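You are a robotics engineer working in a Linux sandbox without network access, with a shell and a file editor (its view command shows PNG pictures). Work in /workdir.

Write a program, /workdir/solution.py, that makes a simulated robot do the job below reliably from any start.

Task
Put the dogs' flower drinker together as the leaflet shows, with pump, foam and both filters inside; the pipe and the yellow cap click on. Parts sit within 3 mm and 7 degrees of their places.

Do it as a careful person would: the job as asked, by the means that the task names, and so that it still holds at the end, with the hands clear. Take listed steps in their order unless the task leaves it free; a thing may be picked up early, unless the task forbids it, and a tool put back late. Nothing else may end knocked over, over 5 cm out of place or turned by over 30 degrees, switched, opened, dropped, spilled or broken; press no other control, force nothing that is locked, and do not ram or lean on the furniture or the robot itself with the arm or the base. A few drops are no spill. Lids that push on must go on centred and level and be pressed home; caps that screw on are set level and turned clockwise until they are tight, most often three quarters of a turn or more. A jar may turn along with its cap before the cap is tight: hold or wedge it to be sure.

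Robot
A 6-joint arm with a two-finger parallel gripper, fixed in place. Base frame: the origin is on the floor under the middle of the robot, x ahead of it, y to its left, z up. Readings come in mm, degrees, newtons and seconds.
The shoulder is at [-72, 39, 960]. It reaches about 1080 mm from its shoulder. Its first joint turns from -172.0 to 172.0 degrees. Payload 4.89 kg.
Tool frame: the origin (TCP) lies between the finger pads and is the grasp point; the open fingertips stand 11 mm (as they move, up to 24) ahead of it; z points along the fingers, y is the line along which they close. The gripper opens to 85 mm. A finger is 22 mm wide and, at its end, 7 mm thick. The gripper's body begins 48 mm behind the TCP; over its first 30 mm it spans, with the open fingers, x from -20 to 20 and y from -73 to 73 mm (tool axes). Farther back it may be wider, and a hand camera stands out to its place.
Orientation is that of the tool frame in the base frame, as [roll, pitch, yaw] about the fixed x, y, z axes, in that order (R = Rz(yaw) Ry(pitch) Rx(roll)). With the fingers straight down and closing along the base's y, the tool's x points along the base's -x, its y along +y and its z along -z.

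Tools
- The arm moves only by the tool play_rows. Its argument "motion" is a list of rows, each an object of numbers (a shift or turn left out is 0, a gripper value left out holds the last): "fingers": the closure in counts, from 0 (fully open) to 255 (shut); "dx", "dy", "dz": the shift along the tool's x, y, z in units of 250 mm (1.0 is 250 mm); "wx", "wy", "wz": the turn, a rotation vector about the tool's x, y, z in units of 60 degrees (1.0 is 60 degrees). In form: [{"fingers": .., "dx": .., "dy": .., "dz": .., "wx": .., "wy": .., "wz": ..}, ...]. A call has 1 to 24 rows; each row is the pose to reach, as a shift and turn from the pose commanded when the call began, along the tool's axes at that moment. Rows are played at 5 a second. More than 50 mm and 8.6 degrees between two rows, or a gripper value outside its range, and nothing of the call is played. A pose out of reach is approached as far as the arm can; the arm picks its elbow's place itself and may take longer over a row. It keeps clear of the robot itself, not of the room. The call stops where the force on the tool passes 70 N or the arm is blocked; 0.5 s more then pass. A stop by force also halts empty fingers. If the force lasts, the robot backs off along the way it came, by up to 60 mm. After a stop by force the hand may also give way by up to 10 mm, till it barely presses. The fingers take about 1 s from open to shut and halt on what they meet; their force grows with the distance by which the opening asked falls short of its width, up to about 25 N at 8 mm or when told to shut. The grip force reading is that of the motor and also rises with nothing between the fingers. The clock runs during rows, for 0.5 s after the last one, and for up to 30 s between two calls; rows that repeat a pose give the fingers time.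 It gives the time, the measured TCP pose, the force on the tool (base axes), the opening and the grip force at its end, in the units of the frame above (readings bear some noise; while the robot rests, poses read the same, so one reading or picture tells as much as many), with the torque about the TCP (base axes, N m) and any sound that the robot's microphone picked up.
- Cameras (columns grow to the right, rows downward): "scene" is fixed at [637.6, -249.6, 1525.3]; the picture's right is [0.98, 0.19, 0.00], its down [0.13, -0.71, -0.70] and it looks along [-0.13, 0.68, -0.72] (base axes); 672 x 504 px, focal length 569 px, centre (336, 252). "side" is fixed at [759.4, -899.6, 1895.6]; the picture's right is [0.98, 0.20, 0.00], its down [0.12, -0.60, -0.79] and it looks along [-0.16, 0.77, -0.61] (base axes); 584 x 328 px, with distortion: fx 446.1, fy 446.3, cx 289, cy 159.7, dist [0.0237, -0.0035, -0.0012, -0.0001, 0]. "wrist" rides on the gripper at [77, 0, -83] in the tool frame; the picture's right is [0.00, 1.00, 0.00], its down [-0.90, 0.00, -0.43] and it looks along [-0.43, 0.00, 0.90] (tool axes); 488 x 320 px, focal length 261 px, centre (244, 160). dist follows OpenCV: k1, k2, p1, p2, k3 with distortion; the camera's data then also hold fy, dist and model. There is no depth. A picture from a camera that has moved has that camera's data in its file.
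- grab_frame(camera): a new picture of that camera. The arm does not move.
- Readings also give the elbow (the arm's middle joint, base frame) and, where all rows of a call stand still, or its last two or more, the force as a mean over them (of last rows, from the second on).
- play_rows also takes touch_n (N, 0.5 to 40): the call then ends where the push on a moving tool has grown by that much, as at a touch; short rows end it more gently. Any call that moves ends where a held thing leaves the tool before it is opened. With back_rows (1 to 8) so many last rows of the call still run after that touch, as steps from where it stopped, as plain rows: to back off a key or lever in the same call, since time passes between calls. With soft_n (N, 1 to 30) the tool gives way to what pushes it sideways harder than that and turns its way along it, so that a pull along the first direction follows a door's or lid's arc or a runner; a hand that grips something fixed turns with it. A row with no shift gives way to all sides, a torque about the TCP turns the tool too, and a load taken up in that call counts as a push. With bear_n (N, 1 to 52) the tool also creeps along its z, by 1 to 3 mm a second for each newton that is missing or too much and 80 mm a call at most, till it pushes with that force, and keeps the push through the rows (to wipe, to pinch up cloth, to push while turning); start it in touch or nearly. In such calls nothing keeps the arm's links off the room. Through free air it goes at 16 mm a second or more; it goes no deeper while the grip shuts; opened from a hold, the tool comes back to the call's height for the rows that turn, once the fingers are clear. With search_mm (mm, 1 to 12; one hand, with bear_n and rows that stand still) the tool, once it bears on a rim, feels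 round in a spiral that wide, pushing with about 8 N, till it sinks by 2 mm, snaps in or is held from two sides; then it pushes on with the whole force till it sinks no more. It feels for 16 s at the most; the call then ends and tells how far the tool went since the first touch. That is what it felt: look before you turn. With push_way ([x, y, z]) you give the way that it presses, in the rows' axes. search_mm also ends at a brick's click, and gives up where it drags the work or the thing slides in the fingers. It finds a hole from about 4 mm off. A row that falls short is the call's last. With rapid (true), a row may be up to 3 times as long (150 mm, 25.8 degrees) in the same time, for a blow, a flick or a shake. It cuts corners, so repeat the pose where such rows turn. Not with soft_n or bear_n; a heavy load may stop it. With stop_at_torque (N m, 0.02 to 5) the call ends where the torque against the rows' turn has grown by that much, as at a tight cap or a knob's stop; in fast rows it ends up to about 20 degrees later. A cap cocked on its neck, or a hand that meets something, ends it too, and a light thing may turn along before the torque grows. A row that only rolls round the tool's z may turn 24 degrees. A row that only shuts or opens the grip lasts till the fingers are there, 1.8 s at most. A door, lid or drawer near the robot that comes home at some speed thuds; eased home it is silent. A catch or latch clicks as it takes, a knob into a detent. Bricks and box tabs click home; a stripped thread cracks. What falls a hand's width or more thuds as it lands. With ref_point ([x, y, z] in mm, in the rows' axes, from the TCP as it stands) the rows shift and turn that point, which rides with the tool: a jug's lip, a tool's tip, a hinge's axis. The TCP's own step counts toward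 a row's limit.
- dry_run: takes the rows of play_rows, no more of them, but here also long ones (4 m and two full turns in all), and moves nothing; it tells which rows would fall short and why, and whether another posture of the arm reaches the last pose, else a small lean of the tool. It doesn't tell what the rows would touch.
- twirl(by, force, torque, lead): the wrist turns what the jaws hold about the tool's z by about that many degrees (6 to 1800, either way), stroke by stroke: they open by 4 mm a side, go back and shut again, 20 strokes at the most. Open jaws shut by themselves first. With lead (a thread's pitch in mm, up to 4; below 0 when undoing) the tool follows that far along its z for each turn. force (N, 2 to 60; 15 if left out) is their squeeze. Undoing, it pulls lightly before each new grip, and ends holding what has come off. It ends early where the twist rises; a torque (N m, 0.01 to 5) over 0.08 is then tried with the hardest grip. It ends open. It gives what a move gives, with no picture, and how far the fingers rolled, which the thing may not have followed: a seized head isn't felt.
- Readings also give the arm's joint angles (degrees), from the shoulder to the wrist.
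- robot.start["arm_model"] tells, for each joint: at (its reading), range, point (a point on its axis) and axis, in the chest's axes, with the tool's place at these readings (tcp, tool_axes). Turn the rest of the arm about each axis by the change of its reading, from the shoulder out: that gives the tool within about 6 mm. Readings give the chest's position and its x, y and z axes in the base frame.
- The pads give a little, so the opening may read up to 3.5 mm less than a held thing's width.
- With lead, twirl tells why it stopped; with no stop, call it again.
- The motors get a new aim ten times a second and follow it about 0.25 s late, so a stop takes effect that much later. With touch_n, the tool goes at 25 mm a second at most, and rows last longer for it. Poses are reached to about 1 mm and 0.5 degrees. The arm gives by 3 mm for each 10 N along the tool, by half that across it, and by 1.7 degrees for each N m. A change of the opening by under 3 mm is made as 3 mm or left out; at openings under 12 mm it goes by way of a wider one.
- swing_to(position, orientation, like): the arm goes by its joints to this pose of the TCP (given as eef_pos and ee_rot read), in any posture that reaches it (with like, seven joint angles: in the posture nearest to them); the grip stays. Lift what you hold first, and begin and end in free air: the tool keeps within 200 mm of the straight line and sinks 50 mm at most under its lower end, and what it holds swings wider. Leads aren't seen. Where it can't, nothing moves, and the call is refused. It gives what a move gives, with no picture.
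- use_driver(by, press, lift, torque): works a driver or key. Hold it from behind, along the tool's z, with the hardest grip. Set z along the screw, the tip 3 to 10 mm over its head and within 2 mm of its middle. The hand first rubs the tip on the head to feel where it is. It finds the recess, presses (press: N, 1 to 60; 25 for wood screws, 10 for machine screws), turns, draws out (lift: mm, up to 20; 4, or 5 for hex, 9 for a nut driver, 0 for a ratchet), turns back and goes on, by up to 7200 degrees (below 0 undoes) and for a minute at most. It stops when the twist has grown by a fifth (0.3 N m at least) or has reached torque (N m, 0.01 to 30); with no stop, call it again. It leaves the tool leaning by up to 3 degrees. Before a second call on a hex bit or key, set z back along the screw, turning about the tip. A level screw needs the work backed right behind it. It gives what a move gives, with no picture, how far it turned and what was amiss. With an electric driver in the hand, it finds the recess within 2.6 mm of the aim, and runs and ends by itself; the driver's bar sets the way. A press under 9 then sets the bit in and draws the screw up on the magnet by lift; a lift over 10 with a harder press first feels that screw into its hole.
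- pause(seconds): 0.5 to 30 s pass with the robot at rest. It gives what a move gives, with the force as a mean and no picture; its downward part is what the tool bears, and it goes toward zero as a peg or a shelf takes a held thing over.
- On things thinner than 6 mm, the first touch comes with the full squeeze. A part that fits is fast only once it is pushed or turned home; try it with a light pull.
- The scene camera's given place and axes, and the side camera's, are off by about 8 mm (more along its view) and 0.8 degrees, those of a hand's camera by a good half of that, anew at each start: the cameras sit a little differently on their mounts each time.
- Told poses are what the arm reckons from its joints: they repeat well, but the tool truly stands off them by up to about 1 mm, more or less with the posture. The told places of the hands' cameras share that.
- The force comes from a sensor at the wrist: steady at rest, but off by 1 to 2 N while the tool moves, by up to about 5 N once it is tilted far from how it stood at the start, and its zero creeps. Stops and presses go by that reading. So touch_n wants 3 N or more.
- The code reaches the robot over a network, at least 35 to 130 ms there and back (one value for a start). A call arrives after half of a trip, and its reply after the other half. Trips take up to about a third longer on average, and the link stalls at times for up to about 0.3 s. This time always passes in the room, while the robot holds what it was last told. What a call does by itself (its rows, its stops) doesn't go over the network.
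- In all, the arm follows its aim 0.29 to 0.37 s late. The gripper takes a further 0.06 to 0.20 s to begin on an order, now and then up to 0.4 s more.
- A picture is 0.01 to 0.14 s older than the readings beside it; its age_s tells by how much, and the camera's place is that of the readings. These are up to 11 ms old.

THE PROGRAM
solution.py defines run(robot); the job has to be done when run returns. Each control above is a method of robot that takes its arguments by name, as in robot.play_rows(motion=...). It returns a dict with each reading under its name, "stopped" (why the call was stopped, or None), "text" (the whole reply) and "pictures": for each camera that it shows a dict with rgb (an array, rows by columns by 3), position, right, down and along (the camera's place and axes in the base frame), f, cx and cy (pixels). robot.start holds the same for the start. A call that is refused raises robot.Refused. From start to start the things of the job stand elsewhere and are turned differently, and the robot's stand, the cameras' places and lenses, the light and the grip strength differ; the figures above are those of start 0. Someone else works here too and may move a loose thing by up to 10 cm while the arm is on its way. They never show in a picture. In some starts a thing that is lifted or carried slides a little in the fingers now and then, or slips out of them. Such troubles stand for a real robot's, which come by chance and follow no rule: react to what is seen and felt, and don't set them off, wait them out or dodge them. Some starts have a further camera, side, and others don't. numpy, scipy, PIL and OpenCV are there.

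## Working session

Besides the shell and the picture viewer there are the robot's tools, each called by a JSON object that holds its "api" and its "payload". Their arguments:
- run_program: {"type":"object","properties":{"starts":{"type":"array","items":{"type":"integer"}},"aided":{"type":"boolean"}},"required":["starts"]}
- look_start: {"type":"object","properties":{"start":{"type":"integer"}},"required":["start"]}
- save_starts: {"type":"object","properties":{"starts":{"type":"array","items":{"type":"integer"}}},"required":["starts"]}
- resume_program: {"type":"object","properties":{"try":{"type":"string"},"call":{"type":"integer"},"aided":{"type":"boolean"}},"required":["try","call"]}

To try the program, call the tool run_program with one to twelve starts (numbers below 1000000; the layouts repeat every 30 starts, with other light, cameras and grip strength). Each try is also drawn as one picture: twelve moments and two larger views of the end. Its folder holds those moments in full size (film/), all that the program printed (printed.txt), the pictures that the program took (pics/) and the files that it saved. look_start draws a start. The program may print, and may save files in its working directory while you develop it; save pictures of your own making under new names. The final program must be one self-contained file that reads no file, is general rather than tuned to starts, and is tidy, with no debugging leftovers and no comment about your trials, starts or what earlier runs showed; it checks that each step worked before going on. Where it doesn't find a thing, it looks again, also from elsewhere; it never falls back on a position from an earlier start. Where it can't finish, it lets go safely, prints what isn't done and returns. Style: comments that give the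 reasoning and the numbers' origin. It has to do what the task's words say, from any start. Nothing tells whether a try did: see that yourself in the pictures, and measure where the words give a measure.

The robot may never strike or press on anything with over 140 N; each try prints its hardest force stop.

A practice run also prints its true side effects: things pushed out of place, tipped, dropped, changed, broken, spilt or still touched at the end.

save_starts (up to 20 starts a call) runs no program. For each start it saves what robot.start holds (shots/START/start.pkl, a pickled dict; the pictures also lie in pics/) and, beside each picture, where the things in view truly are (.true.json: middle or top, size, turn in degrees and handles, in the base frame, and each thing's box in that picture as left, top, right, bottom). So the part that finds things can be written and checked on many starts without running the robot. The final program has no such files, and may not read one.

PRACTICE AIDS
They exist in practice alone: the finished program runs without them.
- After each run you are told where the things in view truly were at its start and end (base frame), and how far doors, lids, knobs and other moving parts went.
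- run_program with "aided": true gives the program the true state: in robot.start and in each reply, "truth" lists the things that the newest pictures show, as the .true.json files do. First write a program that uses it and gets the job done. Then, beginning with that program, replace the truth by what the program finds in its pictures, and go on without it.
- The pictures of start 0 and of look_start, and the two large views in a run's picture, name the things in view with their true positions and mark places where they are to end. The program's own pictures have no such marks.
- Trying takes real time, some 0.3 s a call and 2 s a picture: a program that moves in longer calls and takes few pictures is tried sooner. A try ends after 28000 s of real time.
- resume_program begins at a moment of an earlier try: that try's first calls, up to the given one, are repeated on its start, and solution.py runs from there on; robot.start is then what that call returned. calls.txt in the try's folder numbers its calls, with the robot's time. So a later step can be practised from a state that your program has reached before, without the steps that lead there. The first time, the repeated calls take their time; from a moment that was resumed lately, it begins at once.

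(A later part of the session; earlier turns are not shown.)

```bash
        fingers = placed_solids(finger_solids(self.arm.opening), self.arm.T) if name == "wrist" else ()
        return Picture(self.robot.grab_frame(camera=name)["pictures"][name], self.cameras[name], fingers)

    def view(self, point, distance, turn=0.0, lean=-22.0):
        """A hand picture of a point, from the pose nearest to the wanted one that is in reach and free.

        The camera is tilted by 25 degrees, so it looks about straight down at the usual lean."""
        heading, solids = self.arm.kinematics.azimuth(point) + turn, self.obstacles()
        body = np.vstack([finger_points(OPEN), BODY])
        changes = itertools.product((0, 30, 60, 120), (0, -30, 30, -60, 60, -turn), (0, 8, -8, 16, -16, 26, 38, 50))
        for farther, aside, more in sorted(changes, key=lambda c: c[0] + abs(c[1]) / 2 + 2 * abs(c[2])):
            T = hand((0, 0, 0), heading + aside, lean + more)
            T = shifted(T, point - apply(T, LENS + (distance + farther) * SIGHT))
            if clearance(apply(T, body), solids) > 25 and all(self.arm.reaches(raised(T, h), solids) for h in (0, 20)):
                self.arm.travel(T, solids, opening=OPEN)
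                return self.snap()
        raise Failed("no view of that place is in reach")

    # ---- The basin ----

    def balance(self, picture):
        """Takes out a camera's colour cast by the table top round the basin, whose beige is known."""
        ring = apply(self.basin, oblong(115, 90, 0, spacing=20)[:, :3])
        ring = ring[picture.inside(picture.project(ring)) & ~hidden(ring, picture.place[:3, 3], self.things())]
        if len(ring):
            tone = np.log(picture.colours(ring) + 6)
            picture.camera.gain *= np.exp((0.01, 0, -0.13) - np.median(tone - tone[:, 1:2], 0))

    def overviews(self):
        """Pictures of the whole table: by the fixed cameras, then by the hand from high up."""
        yield from (self.snap(name) for name in ("scene", "side") if name in self.cameras)
        kinematics = self.arm.kinematics
        for turn in (-40, -70, -10, 20):
            point = kinematics.points[0] + 650 * towards(kinematics.azimuth(kinematics.tool[:3, 3]) + turn)
            yield self.view(np.r_[point[:2], self.table], 520, lean=-10)

    def find_basin(self):
        """The basin and the leaflet behind it, to about 25 mm."""
        for picture in self.overviews():
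            eye, sight = picture.place[:3, 3], picture.place[:3, 2]
            middle = pose(eye + sight * (self.table - eye[2]) / sight[2])
            best = best_of(detect(picture, BASIN, middle, 650, spread=np.array([20, 20, 10, 1, 1, 10])))
            debug("basin", self.parts[0], best)
            if best.merit > 0.6:
                break
        else:
            raise Failed("the basin was not found")
        self.basin = pose(best.T[:3, 3], bearing(best.T[:3, 0]))
        if self.centre is not None:
            return
        self.centre = self.basin[:3, 3]
        self.balance(picture)
        azimuth = self.arm.kinematics.azimuth(self.centre)
        behind = pose(self.centre + 260 * towards(azimuth), azimuth)
        best = best_of(detect(picture, LEAFLET, behind, 250, spread=np.array([30, 30, 5, 1, 1, 10]), swing=45))
        debug("leaflet", None, best)
        # Unseen, it is given all the room behind the basin.
        for T in [best.T] if best.support > 0.7 else [behind @ pose((-60, aside, 0)) for aside in (-150, 150)]:
            self.fixtures += placed_solids(LEAFLET.solids, T)

    def calibrate(self, first_turn):
        """The hand camera's true mount and the basin's true place, from views all round the basin."""
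        camera, pictures, matches = self.cameras["wrist"], [], []
        camera.correction = np.eye(4)
        free, tilted = np.array([50, 50, 20, 0.01, 0.01, 20]), np.array([20, 20, 10, 1, 1, 10])
        for turn, lean, distance in ((first_turn, -15, 330), (90, -22, 210), (140, 0, 250), (0, 22, 210),
                                     (-90, -22, 210), (-140, 0, 250)):
            picture = self.view(apply(self.basin, BASIN.middle), distance, turn, lean)
            if pictures:
                best = best_of(detect(picture, BASIN, self.basin, 25, spread=tilted, swing=5, count=4))
            else:
                best = best_of(s for rise in (-16, 0, 16)
                               for s in detect(picture, BASIN, raised(self.basin, rise), 150, spread=tilted, count=4))
            debug("calibrate", self.parts[0], best)
            if best.merit < 0.55:
                raise Failed("the basin is not where it was")
            if not pictures:
                self.basin = pose(best.T[:3, 3], bearing(best.T[:3, 0]))
                self.balance(picture)
            pictures.append(picture)
            matches.append(match(picture, BASIN, best.T, (), 1.5))
            for scale in (5, 0.5):
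                self.basin = adjust(matches, self.basin, self.basin, free, pose(self.basin[:3, 3]), scale, camera)
        self.basin = fit(BASIN, self.basin, pictures, free, reaches=(1.5, 1.5, 1.5), camera=camera).T
        debug("calibrated", self.parts[0], Sighting(self.basin), [round(float(fit(BASIN, self.basin, [p], reaches=()).support), 2) for p in pictures], to_twist(camera.correction))
        if min(fit(BASIN, self.basin, [p], reaches=()).support for p in pictures) < 0.7:
            raise Failed("the views of the basin do not agree")
        self.table = self.basin[2, 3]

    def take_bearings(self):
        for number, turn in enumerate((0, 40, -40, 80, -80)):
            if number % 2 == 0:
                self.find_basin()
            try:
                return self.calibrate(turn)
            except Failed as failure:
                print(f"Looking again: {failure}.")
        raise Failed("the basin's place could not be measured")

    def lid(self):
        """The topmost of basin, pan and deck: its edges show where the drinker stands."""
        return [p for p in self.parts if p.fitted and p.shape in (BASIN, PAN, DECK)][-1]

    def follow(self, pictures, covers=(), guess=None):
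        """Brings the drinker's place up to date; False if the pictures show that it is not there."""
        lid = self.lid()
        place = self.place_of(lid) if guess is None else guess
        solids = [s for p in self.parts if p.fitted and p is not lid
                  for s in placed_solids(p.shape.solids, place @ inverse(lid.seat) @ p.seat)]
        # In a grazing view, the millimetre by which the arm is off its told pose already shows.
        for spread in (LEVEL, ROUGH):
            sighting = fit(lid.shape, place, pictures, spread, solids + list(covers), (4, 3, 2, 1.5))
            if sighting.support > 0.7:
                break
        debug("follow", lid, sighting, to_twist(inverse(self.place_of(lid)) @ sighting.T), spread is ROUGH)
        if sighting.share > 0.3 and sighting.support > 0.55:
            self.basin = pose((*sighting.T[:2, 3], self.table), bearing(sighting.T[:3, 0]))
        return sighting.support > 0.55 or sighting.share < 0.15

    def refind_drinker(self):
        """Looks for the drinker from farther and farther away, after it has been moved."""
        lid = self.lid()
        for distance, turn in ((300, 0), (420, 0), (420, 90), (420, -90)):
            picture = self.view(self.place_of(lid)[:3, 3], distance, turn, -10)
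            best = best_of(detect(picture, lid.shape, self.place_of(lid), 160))
            debug("refind", lid, best)
            if best.merit > 0.55 and self.follow([picture], guess=aligned(lid.shape, best.T, self.place_of(lid))):
                if self.follow([self.view(self.place_of(lid)[:3, 3], 230)]):
                    return
        raise Failed("the drinker was not found again")

    # ---- The loose parts ----

    def plausible(self, part, sighting, picture):
        """No thing lies inside another or in the floor, and an upright pump shows its label."""
        shape, T = part.shape, sighting.T
        bored = shape in (PAN, DECK, RING, CAP)     # the pipe goes through their middles
        points = apply(T, shape.edges[:, :3] if bored else np.vstack([shape.edges[:, :3], shape.middle]))
        return (clearance(points, self.things(part)) > -4
                and apply(T, shape.points)[:, 2].min() > self.floor(T[:3, 3]) - 7
                and (shape is not PUMP or tilt(T) > 45 or label_contrast(picture, T) > 1.45))

    def spot(self, part, picture, place, radius, postures, spread=ROUGH, count=6):
        """Sightings of a part in these postures, within `radius` of a place and at its height; the best first."""
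        found = [s for posture in postures
                 for s in detect(picture, part.shape, shifted(posture, place), radius, self.things(part), spread, count=count)]
        return sorted((s for s in found if self.plausible(part, s, picture)), key=lambda s: -s.merit)

    def on_floor(self, point):
        return np.r_[point[:2], self.table + TRAY_FLOOR]

    def beside(self, side):
        """About the middle of the tray to the basin's left (1) or right (-1)."""
        azimuth = self.arm.kinematics.azimuth(self.centre)
        return self.on_floor(self.centre + 300 * towards(azimuth + 90 * side) - 40 * towards(azimuth))

    def survey(self):
        """Looks at the trays on both sides of the basin, and notes all parts that show."""
        views = [(self.view(self.beside(side), 430, -20 * side, -15), self.beside(side)) for side in (-1, 1)]
        for part in sorted(self.parts[1:], key=lambda p: -p.shape.size.prod()):
            best = best_of(s for view in views for s in self.spot(part, *view, 280, part.shape.rests[:1], count=8))
            if best.merit > 0.6:
                part.T = best.T
            debug("survey", part, best)
        across = self.arm.kinematics.azimuth(self.centre) - 90
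        for (picture, place), pegs in zip(views, ([], [PEG])):
            best = best_of(detect(picture, TRAY, pose((*place[:2], self.table), across), 180, self.things(), swing=45))
            if best.support > 0.5:
                self.trays.append(best.T)
                self.rims += placed_solids(TRAY.solids[:4] + pegs, best.T)
                self.fixtures += placed_solids(TRAY.solids[4:], best.T)
            debug("tray", None, best)

    def close_view(self, shape, point, turn=0.0, lean=-22.0):
        return self.view(point, 170 + shape.reach / 2, turn, lean)

    def confirm(self, part, picture):
        """The sighting of a part close to where it is thought to lie."""
        found = detect(picture, part.shape, part.T, 10, self.things(part), LEANING, swing=12, count=3)
        return best_of(s for s in found if self.plausible(part, s, picture))

    def examine(self, part, rough):
        """Finds out how a part lies near a rough pose, from two sides. Returns the pictures, or None."""
        shape, things = part.shape, self.things(part)
        middle = apply(rough, shape.middle)
        place = np.r_[middle[:2], max(self.floor(middle), apply(rough, shape.points)[:, 2].min())]
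        above = self.close_view(shape, middle)
        guesses = self.spot(part, above, place, 30, shape.rests, LOOSE, 3)
        if best_of(guesses).merit < 0.9:
            guesses += self.spot(part, above, place, 20, askew(shape), LOOSE, 2)
        debug("examine above", part, best_of(guesses))
        if best_of(guesses).merit < 0.45:
            return None
        pictures = [above, self.close_view(shape, apply(best_of(guesses).T, shape.middle), 90, 5)]
        # The first picture leaves open how far down its line of sight the part lies.
        found = [fit(shape, raised(s.T, rise), pictures, LOOSE, things, (10, 6, 4, 2.5, 1.5))
                 for s in sorted(guesses, key=lambda s: -s.merit)[:12] for rise in (-14, 0, 14, 28)]
        best = best_of(s for s in found if self.plausible(part, s, above))
        debug("examine", part, best)
        if best.merit < 0.6:
            return None
        part.T = best.T
        return pictures

    def search(self, part):
        """Looks for a part round its trace, then all over the table, from three sides in turn."""
        shape, drinker = part.shape, self.basin[:3, 3]
        places = [self.beside(1), self.beside(-1), self.on_floor(drinker)]
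        if part.trace is not None:
            places = [self.on_floor(part.trace)] + sorted(places, key=lambda p: np.linalg.norm(p - part.trace))
        tried = []
        for turn, place in itertools.product((0, 70, -70), places):
            picture = self.view(place, 380, turn, -10)
            found = self.spot(part, picture, place, 300, shape.rests[:1])
            if best_of(found).merit < 0.8:
                found += self.spot(part, picture, place, 300, shape.rests[1:], LEANING)
            if best_of(found).merit < 0.8:      # it may lie in the drinker or on it
                for height in (20, 50, 78):
                    found += self.spot(part, picture, drinker + (0, 0, height), 110,
                                       shape.rests + askew(shape)[:6], LOOSE, 2)
            for _ in range(2):
                best = best_of(s for s in found if s.merit > 0.85
                               or all(np.linalg.norm(apply(s.T, shape.middle)[:2] - p) > 20 for p in tried))
                debug("search", part, best)
                if best.merit < 0.45:
                    break
                pictures = self.examine(part, best.T)
                if pictures:
                    return pictures
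                tried.append(apply(best.T, shape.middle)[:2])
                found.remove(best)
        raise Failed(f"the {shape.name} was not found")

    def locate(self, part):
        """Finds a loose part and checks on its neighbours. Returns the close pictures that show it."""
        shape, pictures = part.shape, None
        if part.T is not None:
            part.trace = apply(part.T, shape.middle)
            pictures = [self.close_view(shape, part.trace)]
            best = self.confirm(part, pictures[0])
            debug("close", part, best)
            part.T = best.T if best.merit > 0.75 else None
            if part.T is None:
                best = best_of([best, *self.spot(part, pictures[0], self.on_floor(part.trace), 140, shape.rests[:1])])
                pictures = self.examine(part, best.T) if best.merit > 0.45 else None
        pictures = pictures or self.search(part)
        part.T, part.trace = normal(shape, part.T), apply(part.T, shape.middle)
        for other in self.parts:
            if other is not part and not other.fitted:
                self.refresh(other, pictures[0], part.trace)
        return pictures

    def refresh(self, part, picture, centre):
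        """Brings a part's place up to date, as far as a picture taken for another part shows it."""
        if part.T is not None:
            seen = fit(part.shape, part.T, [picture], ROUGH, self.things(part), (5, 3, 2, 1.5))
            if seen.merit > 0.6:
                part.T = seen.T
            if seen.support > 0.5 or seen.share < 0.6:
                return
            part.trace = apply(part.T, part.shape.middle)
        best = best_of(self.spot(part, picture, self.on_floor(centre), 150, part.shape.rests[:1]))
        debug("refresh", part, best)
        part.T = best.T if best.merit > 0.7 else None

    def settle(self, part, earlier, last):
        """Fixes a loose part's pose from close pictures; the last one has the say on where it lies."""
        shape, things = part.shape, self.things(part)
        free = fit(shape, part.T, [*earlier, last], LEANING, things, (4, 3, 2, 1.5))
        flat = levelled(shape, free.T, self.floor(free.T[:3, 3]))
        rested = mismatch(shape, flat, free.T) < 2.5 + 0.04 * shape.reach
        sighting = fit(shape, flat if rested else free.T, [last], LEVEL, things, (4, 3, 2, 1.5))
        debug("settle", part, sighting, "free %.2f" % free.support, to_twist(inverse(flat) @ free.T), rested)
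        if sighting.support < 0.5 or mismatch(shape, sighting.T, part.T) > 8:
            raise Failed(f"the {shape.name} has moved")
        part.T = aligned(shape, sighting.T, part.T)

    # ---- The fitted parts ----

    def misfit(self, part):
        """Whether a part lies off its seat, and the angle by which it is turned against it."""
        shape, seat = part.shape, self.basin @ part.seat
        off = to_twist(inverse(seat @ pose(shape.middle)) @ aligned(shape, part.T, seat) @ pose(shape.middle))
        # Parts must sit within 3 mm and 7 degrees, and a picture is good to 1 mm and 2 degrees. The
        # pipe centres pan and deck: if they seem to be aside, the whole drinker has shifted.
        aside, lean = (6, 1.5) if shape in (PAN, DECK) else (2.5, 5)
        high = 2.5 + 2 * part.loose
        return np.hypot(*off[:2]) > aside or abs(off[2]) > high or np.hypot(*off[3:5]) > lean, abs(off[5])

    def check(self, part, pictures):
        """Whether the pictures show the part in its seat; if not, where they show it is noted."""
        shape = part.shape
        if shape not in (PAN, DECK):
            self.follow(pictures, placed_solids(shape.solids, self.basin @ part.seat))
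        seat = self.basin @ part.seat
        sighting = fit(FLUSH_FILTER if shape is FILTER else shape, seat, pictures, LEANING, self.things(part), (5, 3, 2, 1.5))
        debug("seated", part, sighting, to_twist(inverse(seat) @ aligned(shape, sighting.T, seat)))
        part.T, part.trace = sighting.T, seat[:3, 3]
        off, turned = self.misfit(part)
        return sighting.merit > 0.55 and not off and turned < 4.5
E
cat > src/70_fitter.py <<'E'


# ------------------------------------------------------------------------------------------------
# Taking and fitting parts
# ------------------------------------------------------------------------------------------------

class Grasp:
    """A way to hold a part: the tool's pose in the part's frame, with the fingertips' middle at `tips`."""

    def __init__(self, tips, heading, lean, width, cost=0.0, frame=np.eye(4), play=5.0):
        self.width, self.cost = width, cost
        self.gape = width + 2 * play        # the opening when the fingers come down or let go
        self.T = frame @ hand(tips, heading, lean) @ pose((0, 0, -tip_ahead(width)))


def pipe_grasps():
    # A hand that leans by 45 degrees over the lying pipe leans the other way when the pipe stands.
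    # The pads' lowest corners, 11 mm off their middle, come 5.5 mm under the pipe's axis.
    flat = inverse(pose(pitch=90))
    slanted = [Grasp((along, 0, 11 * np.sin(np.radians(lean)) - 5.5), 0, -lean, 14,
                     abs(lean - 45) / 3 + abs(along - 48) / 3, flat)
               for lean in (45, 37, 53) for along in (48, 40, 56)]
    # These only serve to move it: by the tube, or by the collar where a tray's rim is close.
    across = [Grasp((along, 0, -depth), heading, lean, width, cost + abs(lean - 3), flat, 3.5)
              for heading in (0, 180) for lean in (3, -15, 20)
              for along, depth, width, cost in ((36, 5, 14, 10), (56, 4.5, 14, 15), (6, 7, 20.8, 15), (66, 4.5, 14, 25),
                                                (6, 1.5, 20.8, 30), (-1, 1.5, 20.8, 35), (13, 1.5, 20.8, 35))]
    return slanted + across


def top_grasps(shape):
    """From above; the hand leans only where the arm is short of reach or room."""
    around = range(0, 360, 15)
    # Headings, width, height of the fingertips over the part's underside, cost.
    kinds = {PUMP: [((0, 180), 36, 12.5, 0), ((0, 180), 36, 20, 20), ((90, 270), 48, 14, 30)],
             FOAM: [((0, 180), 36, 12.5, 0), ((0, 180), 36, 18, 20), ((90, 270), 40, 14, 30)],
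             FILTER: [((0, 180), 50, 6, 0), ((0, 180), 50, 9, 10), ((90, 270), 40, 6, 20), ((90, 270), 40, 9, 25)],
             PAN: [(around, 32, 22, 0)], DECK: [(around, 44, 7, 0)],
             RING: [(np.arange(22.5, 360, 45), 57, 2.5, 0)], CAP: [(around, 23.2, 3, 0)]}[shape]
    return [Grasp((0, 0, low + 11 * abs(np.sin(np.radians(lean)))), heading, lean, width,
                  cost + abs(lean) + 6 * (5 - play), play=play)
            for headings, width, low, cost in kinds for heading in headings
            for lean in (0, 10, -10, 20, -20) for play in (5, 2.5)]


def turning_grasps(shape):
    """From all round a closing axis, for a part that has fallen over: at a slant, they turn it by a quarter."""
    axes = {PUMP: [(0, 36), (90, 48)], FOAM: [(0, 36), (90, 40)], FILTER: [(0, 50), (90, 40)], CAP: [(0, 23.2)]}
    return [Grasp(apply(hand(shape.middle, heading + back, lean), (0, 0, deep)), heading + back, lean, width,
                  40 + abs(wrap(lean, 90)) / 9 + (9 - deep))
            for heading, width in axes.get(shape, ()) for back in (0, 180) for deep in (9, 4, 1)
            for lean in (-135, -125, -90, -55, -45, -35, 35, 45, 55, 90, 125, 135, 180)]


class Hold:
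    """A part in the fingers."""

    def __init__(self, part, grasp, T):
        self.part, self.grasp = part, grasp
        self.T = T              # its pose in the tool frame
        self.origin = part.T    # where it was taken from

    @property
    def points(self):
        return apply(self.T, self.part.shape.points[::2])


# How a part may shift between the pads, in the tool's axes; a round one may also roll.
SLID = np.array([6, 1, 6, 1, 8, 1])
ROLLED = np.array([6, 1, 6, 1, 8, 5])
UNMOVED = np.array([1, 1, 0.5, 0.3, 0.3, 0.3])
# From how high over its seat a part may be let go. A filter ends flush, so the fingers cannot follow it down.
FALL = {FILTER: 10, RING: 4, CAP: 4}


class Fitter:
    def __init__(self, arm, bench):
        self.arm, self.bench, self.hold = arm, bench, None
        self.grasps = {part.shape: pipe_grasps() if part.shape is PIPE else top_grasps(part.shape) + turning_grasps(part.shape)
                       for part in bench.parts[1:]}

    # ---- Planning ----

    def room(self, T, grasp, solids):
        """The room round the hand at a pose and on its way down. The body, sampled coarsely, wants 8 mm more."""
        fingers = np.vstack([finger_points(grasp.width), finger_points(grasp.gape)])
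        filled = solids + placed_solids([slab(90, 65, 0, RIM, 16)], self.bench.basin)   # only fingers go into the basin
        return min(min(clearance(apply(raised(T, rise), fingers), solids, 5),
                       clearance(apply(raised(T, rise), BODY), filled, 13) - 8) for rise in (0, 15, 45))

    def awkward(self, T):
        """The camera is best on the robot's side of the hand."""
        return abs(wrap(hand_angles(T)[0] - self.arm.kinematics.azimuth(T[:3, 3]))) / 30

    def stop_for(self, T, grasp, solids, fall=0):
        """How far over a pose, up to `fall`, the hand has to stop; None if it cannot work there."""
        if T[2, 2] > -0.45 or self.room(raised(T, fall), grasp, solids) < 0.2:
            return None
        if not all(self.arm.reaches(raised(T, rise), solids) for rise in (fall, 100)):
            return None
        return next(rise for rise in range(fall + 1) if self.room(raised(T, rise), grasp, solids) >= 0.2)

    def options(self, part, lying):
        """The grasps that work on a part that lies so, the best first."""
        solids, things = self.bench.obstacles(part), self.bench.things(part)
        tight = []
        for grasp in sorted(self.grasps[part.shape], key=lambda g: g.cost + self.awkward(lying @ g.T)):
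            if self.stop_for(lying @ grasp.T, grasp, solids) is not None:
                if self.room(lying @ grasp.T, grasp, things) > 2:
                    yield grasp
                else:
                    tight.append(grasp)
        yield from tight

    def seat_for(self, part, grasp):
        """The handiest of the like poses in which a part may sit that suits a grasp, in the basin's frame."""
        basin, solids = self.bench.basin, self.bench.obstacles(part)
        seats = [part.seat @ pose(yaw=yaw) for yaw in range(0, 360, part.shape.symmetry or 15)]
        seats.sort(key=lambda seat: self.awkward(basin @ seat @ grasp.T))
        return next((seat for seat in seats
                     if self.stop_for(basin @ seat @ grasp.T, grasp, solids, FALL.get(part.shape, 0)) is not None), None)

    def direct(self, part, lying):
        """The best grasp that works both where the part lies and at its seat, or None."""
        return next((g for g in self.options(part, lying) if self.seat_for(part, g) is not None), None)

    def free_places(self, part, rest, grasp, near):
        """Poses in the trays where a part held so can be laid down clear of everything, the nearest first."""
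        bench, shape = self.bench, part.shape
        others, solids = bench.things(part) + bench.rims, bench.obstacles(part)
        box = skin(*np.c_[shape.middle - shape.size / 2, shape.middle + shape.size / 2].ravel(), 10)
        spots = [apply(tray, (x, y, TRAY_FLOOR)) for tray in bench.trays
                 for x in range(-90, 91, 30) for y in range(-105, 106, 30)]
        for spot in sorted(spots, key=lambda spot: np.linalg.norm(spot - near)):
            for turn in (140, -140, 110, -110, 70, -70, 30, -30):
                T = pose(spot, self.arm.kinematics.azimuth(spot) + turn) @ rest
                footprint = apply(T, box) * (1, 1, 0) + (0, 0, spot[2] + 3)
                if (clearance(footprint, others) > min(22, 1000 / shape.reach)
                        and self.stop_for(T @ grasp.T, grasp, solids, 4) is not None):
                    yield T

    def detour(self, part):
        """A grasp for a part as it lies and a free place for it, where it lies handier; or None."""
        shape = part.shape
        for number, rest in enumerate(shape.rests[:max(1, rest_number(shape, part.T))]):
            suited = (g for g in self.options(part, part.T) if (rest @ g.T)[2, 2] < -0.45)
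            for grasp in itertools.islice(suited, 6):
                for T in itertools.islice(self.free_places(part, rest, grasp, part.T[:3, 3]), 30):
                    if number or self.direct(part, T):
                        return grasp, T
        return None

    # ---- Handling ----

    def take(self, part, grasp, pictures):
        """Grips a part that the pictures show."""
        arm, bench, shape = self.arm, self.bench, part.shape
        hover = 45 + shape.size[2] * (shape is not PIPE)
        while clearance(apply(raised(part.T @ grasp.T, hover), finger_points(OPEN)), bench.obstacles()) < 20:
            hover += 10
        arm.travel(raised(part.T @ grasp.T, hover), bench.obstacles(), opening=OPEN)
        bench.settle(part, pictures, bench.snap())
        goal = part.T @ grasp.T
        arm.move([raised(goal, hover - 8)] * 4, grasp.gape)
        if arm.lower(goal, 5):
            if arm.T[2, 3] > goal[2, 3] + 1.5:
                grasp.cost += 12
                raise Failed(f"the fingers met something at the {shape.name}")
            arm.rise(0.6)
        arm.grip(grasp.width - 10)      # the full squeeze comes 8 mm under a thing's width
        debug("grip", part, None, arm.opening, hand_angles(goal), arm.T[:3, 3] - goal[:3, 3], grasp.cost)
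        if not arm.holds or not grasp.width - (10 if shape is FOAM else 4) < arm.opening < grasp.width + 2.5:
            grasp.cost += 3
            raise Failed(f"the fingers missed the {shape.name}")
        self.hold = Hold(part, grasp, inverse(arm.T) @ part.T)
        part.T = None

    def carry(self, goal):
        """Lifts the held part, straight up at first, and takes it to a pose."""
        arm, hold = self.arm, self.hold
        if clearance(apply(arm.T, hold.points), self.bench.obstacles()) < 10:
            arm.rise(25)
        arm.travel(goal @ inverse(hold.T), self.bench.obstacles(), hold.points)
        self.assure_hold()

    def assure_hold(self):
        if not self.arm.holds:
            raise Failed(f"the {self.hold.part.shape.name} has slipped out")

    def inspect(self, picture):
        """Brings the held part's pose in the fingers up to date."""
        hold, tool = self.hold, self.arm.T
        shape, pads = hold.part.shape, tool @ pose((0, 0, 15))
        spread = ROLLED if shape in (PAN, DECK, RING) else SLID
        if shape is FOAM:
            shape = foam(self.arm.opening)
        slid = fit(shape, tool @ hold.T, [picture], spread, reaches=(8, 5, 3, 2, 1.5), frame=pads)
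        firm = fit(shape, tool @ hold.T, [picture], UNMOVED, reaches=(4, 3, 2, 1.5), frame=pads)
        debug("held slid", hold.part, slid, to_twist(inverse(pads) @ slid.T @ inverse(tool @ hold.T) @ pads))
        debug("held firm", hold.part, firm, to_twist(inverse(pads) @ firm.T @ inverse(tool @ hold.T) @ pads))
        best = firm if firm.support > slid.support - 0.1 else slid
        if best.support < 0.45:
            raise Failed(f"the {shape.name} does not lie in the fingers as it should")
        hold.T = inverse(tool) @ best.T

    def release(self, height):
        self.arm.grip(self.hold.grasp.gape)
        self.hold.part.trace, self.hold = self.arm.T[:3, 3], None
        self.arm.rise(height)

    def lay_down(self, place):
        arm, hold = self.arm, self.hold
        self.carry(raised(place, 25))
        arm.lower(raised(place @ inverse(hold.T), -4), 3)
        hold.part.T = place
        self.release(45)

    def feel_home(self, goal):
        """Lowers the held part to its goal. The fits have some 0.4 mm of play, so it may have to feel its way."""
        arm = self.arm
        for width in (2, 2, 3, 4, 4, None):
            arm.lower(raised(arm.aim, goal[2, 3] - 4 - arm.T[2, 3]) if arm.T[2, 3] < goal[2, 3] + 1e9 and width != 0 else goal, 6)
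            debug("down", self.hold.part, None, to_twist(inverse(goal) @ arm.T), arm.lift, arm.heard)
            self.assure_hold()
            if arm.T[2, 3] < goal[2, 3] + 3:
                return True
            if width:
                arm.press(9, 1, search_mm=width)
        return False

    def put(self, seat):
        """Carries the held part to its seat, sets it in and lets go."""
        arm, bench, hold = self.arm, self.bench, self.hold
        part, shape = hold.part, hold.part.shape
        hover = bench.summit() + 20 - (bench.basin @ seat)[2, 3]
        for _ in range(2):
            self.carry(raised(bench.basin @ seat, hover))
            picture = bench.snap()
            self.inspect(picture)
            if not bench.follow([picture], placed_solids(shape.solids, arm.T @ hold.T)):
                self.recover()
                bench.refind_drinker()
                raise Failed("the drinker has been moved")
            goal = bench.basin @ seat @ inverse(hold.T)
            fall = self.stop_for(goal, hold.grasp, bench.obstacles(), FALL.get(shape, 0) + 2)
            if fall is None:
                raise Failed(f"the {shape.name} has slid too far in the fingers")
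            arm.move(arm.line(arm.aim, raised(goal, hover - 8)))
            arm.heard = ""
            if self.feel_home(raised(goal, fall)):
                if part.loose and "snap" not in arm.heard:
                    arm.lower(raised(arm.aim, -9), 20)
                    debug("push", part, None, to_twist(inverse(goal) @ arm.T), arm.lift, arm.heard)
                part.loose &= "snap" not in arm.heard
                return self.release(hover)
        raise Failed(f"the {shape.name} did not go home")

    def click(self, part):
        """Presses a part on from above with the shut fingers, where it slid in their grip before it clicked."""
        arm, solids = self.arm, self.bench.obstacles()
        top = apply(part.T, (0, 0, part.shape.size[2]))
        heading = arm.kinematics.azimuth(top)
        goal = hand(top + (0, 0, tip_ahead(0)), heading)
        arm.travel(raised(goal, 25), solids, opening=0)
        arm.heard = ""
        arm.lower(raised(goal, -6), 5)
        for force in (22, 33):      # push fits take up to 30 N
            if "snap" not in arm.heard and arm.T[2, 3] > goal[2, 3] - 5:
                arm.press(force, 2)
                debug("click", part, None, to_twist(inverse(goal) @ arm.T), arm.lift, arm.heard)
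        part.loose = "snap" not in arm.heard
        arm.rise(30)

    def straighten(self, part, pictures):
        """Turns a part that sits on the pipe into line, where it is."""
        grasp = next(self.options(part, part.T), None)
        if grasp is None:
            raise Failed(f"the {part.shape.name} cannot be reached")
        self.take(part, grasp, pictures)
        arm, hold = self.arm, self.hold
        turn = bearing((inverse(hold.origin) @ aligned(part.shape, self.bench.basin, hold.origin))[:3, 0])
        arm.move(arm.line(arm.aim, hold.origin @ pose(yaw=turn) @ inverse(hold.T)) * 1)
        self.release(45)

    def shift(self, part, pictures):
        """Lays a part handier. Where neighbours hem it in, the nearest that can be taken makes way."""
        plan = self.detour(part)
        if plan is None:
            distance = {other: clearance(apply(part.T, part.shape.points), placed_solids(other.shape.solids, other.T), 60)
                        for other in self.bench.parts if other is not part and not other.fitted and other.T is not None}
            part = next((other for other in sorted(distance, key=distance.get)
                         if distance[other] < 60 and self.detour(other)), None)
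            if part is None:
                raise Failed("no grasp works where it lies")
            pictures = self.bench.locate(part)
            plan = self.detour(part)
        if plan:
            self.take(part, plan[0], pictures)
            self.lay_down(plan[1])

    def recover(self):
        """Leaves the hand empty and clear, whatever went wrong."""
        arm, bench, hold = self.arm, self.bench, self.hold
        if hold and arm.holds:
            shape, place = hold.part.shape, hold.origin
            if np.linalg.norm((place - bench.basin)[:2, 3]) < 110:      # not back into the drinker
                rest = shape.rests[rest_number(shape, place)]
                place = next(self.free_places(hold.part, rest, hold.grasp, place[:3, 3]), place)
            return self.lay_down(place)
        if hold:        # it has fallen somewhere along the way
            hold.part.trace, self.hold = (arm.T[:3, 3] + hold.origin[:3, 3]) / 2, None
        if clearance(apply(arm.T, finger_points(round(arm.opening))), bench.obstacles()) < 25:
            arm.grip(min(OPEN, arm.opening + 8))
            arm.rise(40)

    def attempt(self, part):
        """Brings a part one step nearer to being fitted."""
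        bench, shape = self.bench, part.shape
        pictures = bench.locate(part)
        off, turned = bench.misfit(part)
        if not off and turned > 4.5 and shape in (DECK, RING):
            self.straighten(part, pictures)
        elif off or turned > 4.5:
            grasp = self.direct(part, part.T)
            if grasp is None:
                return self.shift(part, pictures)
            seat = self.seat_for(part, grasp)
            self.take(part, grasp, pictures)
            self.put(seat)
        part.T = bench.basin @ part.seat
        seated = bench.check(part, [bench.snap(), bench.view(apply(part.T, shape.middle), 200)])
        if seated and part.loose:
            self.click(part)
            seated = not part.loose and bench.check(part, [bench.snap(), bench.view(apply(part.T, shape.middle), 200)])
        if not seated:
            raise Failed(f"the {shape.name} does not sit right")
        part.fitted, part.T = True, None

    def install(self, part):
        troubled = False
        for _ in range(12):
            try:
                if troubled:
                    self.recover()
                troubled = False
                self.attempt(part)
            except Failed as failure:
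                print(f"Trying again: {failure}.")
                troubled = True
            if part.fitted:
                return
        raise Failed(f"the {part.shape.name} could not be fitted")

    def let_go(self):
        """Sets down what is held and draws the hand back, as far as that can be done."""
        for _ in range(2):
            with contextlib.suppress(Failed):
                self.recover()


def run(robot):
    # In the leaflet's order, each with its seat: along the basin's length, and over the table.
    parts = [Part(BASIN), Part(FOAM, FOAM_X, FLOOR), Part(PUMP, PUMP_X, FLOOR), Part(PIPE, 0, 38), Part(PAN, 0, 54),
             Part(FILTER, -FILTER_X, 60), Part(FILTER, FILTER_X, 60), Part(DECK, 0, 74), Part(RING, 0, 96),
             Part(CAP, 0, 110)]
    arm = Arm(robot)
    bench = Bench(robot, arm, parts)
    fitter = Fitter(arm, bench)
    try:
        bench.take_bearings()
        bench.survey()
        for part in parts[1:]:
            fitter.install(part)
        print("The drinker is put together.")
    except Failed as failure:
        fitter.let_go()
        print(f"Giving up: {failure}. Not fitted: {', '.join(p.shape.name for p in parts if not p.fitted)}.")
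E
python3 - <<'E'
import sys; sys.path[:0]=['dev']
from ed import *
sub(F,'''        for width in (2, 2, 3, 4, 4, None):
            arm.lower(raised(arm.aim, goal[2, 3] - 4 - arm.T[2, 3]) if arm.T[2, 3] < goal[2, 3] + 1e9 and width != 0 else goal, 6)
''','''        below = raised(goal, -4)
        for width in (2, 2, 3, 4, 4, None):
            arm.lower(below, 6)
''')
sub(F,'''                arm.press(9, 1, search_mm=width)
''','''                arm.press(9, 1, search_mm=width)
                below = raised(arm.aim, below[2, 3] - arm.aim[2, 3])
''')
sub(F," @ inverse(hold.T)) * 1)"," @ inverse(hold.T)))")
sub('src/10_geometry.py','import functools','import contextlib\nimport functools')
s=open('dev/tail.py').read()
s=s.replace('''            s.n += 1
            try:''','''            s.n += 1
            inject = _inject(s, name, k)
            try:''').replace('''            s.log.append((name, k, _pack(r)))
''','''            if inject: r = dict(r, stopped='INJECTED: the held thing left the tool')
            s.log.append((name, k, _pack(r)))
''').replace('class _Logger:','''_P_DROP = 0.0
def _inject(s, name, k):
    import sys
    if not _P_DROP or name != 'play_rows' or getattr(s.r, 'offline', False): return False
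    f, names = sys._getframe(), []
    while f: names.append(f.f_code.co_name); f = f.f_back
    rows = k['motion']
    if 'fingers' in rows[0]: s.fingers = rows[0]['fingers']
    if not hasattr(s, 'rng'): s.rng = np.random.default_rng(int(abs(np.asarray(s.start['pictures']['scene']['rgb'], float).sum())) + _SEED); s.drops = 0
    if 'travel' not in names or 'put' not in names or 'recover' in names or len(rows) < 9 or s.drops >= 5 or s.rng.random() > _P_DROP: return False
    i = int(s.rng.integers(0, len(rows))); s.drops += 1
    rows = rows[:i + 5]
    while len(rows) < i + 5 and len(rows) < 24: rows.append(dict(rows[-1]))
    rows[i]['fingers'] = max(0, s.fingers - 90); k['motion'] = rows
    return True
_SEED = 0
class _Logger:''')
s=s.replace("'[%d] >> %s | %s' % (s.n, r.get('stopped'),","'[%d] >> %s | %s' % (s.n, (r.get('stopped') or '')[:60],")
open('dev/tail.py','w').write(s)
E
sh dev/build.sh; python3 -m pyflakes solution.py 2>/dev/null | head; cat dev/t10.py | head -40
```

```text
import sys; sys.path[:0]=['dev','.']
from t2 import *
from scipy.optimize import minimize
groups={PAN:[],DECK:[],PUMP:[],FOAM:[],PIPE:[]}
for f,(C,B) in list(cals.items()):
    L=pickle.load(open(f,'rb')); cam=Camera(); cam.correction=C; P=[mk(l,cam) for l in L[1:]]
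    print(f[9:-8],'tablez %.1f'%B[2,3],end=' ')
    for p in P[8:]:
        S=NAMES[p.name]
        if S not in groups: continue
        t=[t for t in p.truth if t['name']==p.name]; t=min(t,key=lambda t:np.linalg.norm(p.project(np.array(t['centre']))-p.centre)); T=raised(truepose(t),B[2,3]-740)
        ps=[q for q in P[8:] if q.edges_of(S,T)[3]>.5 and q.pixel_size(T[:3,3])<1.2]
        if S is PIPE: continue
        groups[S].append((ps,fit(S,T,ps,reaches=(6,4,2,1.5)).T)); s=fit(S,groups[S][-1][1],ps,LOOSE); print(S.name,len(ps),'%.2f dz%.1f'%(s.support,s.T[2,3]-T[2,3]),end=' ')
    print()
def mkp(a,b,z,r,zk,rh,px,pa,pb):
    return Shape("pan", "white", (180, 130, 33), 25, 180,
            [oblong(a, b, z, corner=16, spacing=7), arc(r, zk, FAINT), arc(rh, zk)]
            + [oblong(pa, pb, z, 0.5, x=x, spacing=5) for x in (-px, px)],[post(r, 18, zk)],[(r, z, zk, 0, FAINT)])
def mkd(a,b,z,r,zk,rh,zs):
    sl=np.vstack(deck_slots()); sl[:,2]=zs
    return Shape("deck", "steel", (180, 130, 22), 35, 180,
             [oblong(a, b, z, corner=16, spacing=7), arc(r, zk, FAINT), arc(rh, zk),sl], [post(r, 0, zk)], [(r, z, zk, 0, FAINT)])
def mkb(a,b,z1,z0): return Shape("x","blue",(2*a,2*b,30),9,180,box_edges(a,b,z0,z1),[block(-a,a,-b,b,z0,z1)])
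def go(S,mkS,x0):
    x=x0.copy(); Ts=[T for _,T in groups[S]]
    for it in range(5):
        sh=mkS(*x); A=[];b=[];su=[]
        for gi,(ps,_) in enumerate(groups[S]):
            s=fit(sh,Ts[gi],ps,np.array([20,20,.02,.01,.01,10]),reaches=(2,1.5)); Ts[gi]=s.T; su.append(s.support)
            for p in ps:
                E=sh.edges; pts=apply(s.T,E[:,:3]); u=p.project(pts); al=p.project(pts+.1*E[:,3:6]@s.T[:3,:3].T)-u; n=al[:,::-1]*(1,-1)/np.linalg.norm(al,axis=1)[:,None]
                ok=p.inside(u)&~hidden(pts,p.place[:3,3],p.fingers+placed_solids(sh.solids,s.T))
                off,sl=p.nearest_edges(u[ok],n[ok],E[ok,7],2); w=np.sqrt(np.sqrt(E[ok,6])*((sl-2.5)/12).clip(0,1)/(1+(off/.6)**2))
                J=np.zeros((ok.sum(),len(x)+3*len(Ts)))
                for k in range(len(x)):
                    E2=mkS(*(x+.01*np.eye(len(x))[k])).edges
                    if len(E2)==len(E): J[:,k]=((p.project(apply(s.T,E2[:,:3]))-u)*n).sum(1)[ok]/.01
                for k,d in enumerate((pose((.01,0,0)),pose((0,.01,0)),pose(yaw=.01))): J[:,len(x)+3*gi+k]=((p.project(apply(s.T@d,E[:,:3]))-u)*n).sum(1)[ok]/.01
                A.append(J*w[:,None]); b.append(off*w)
```

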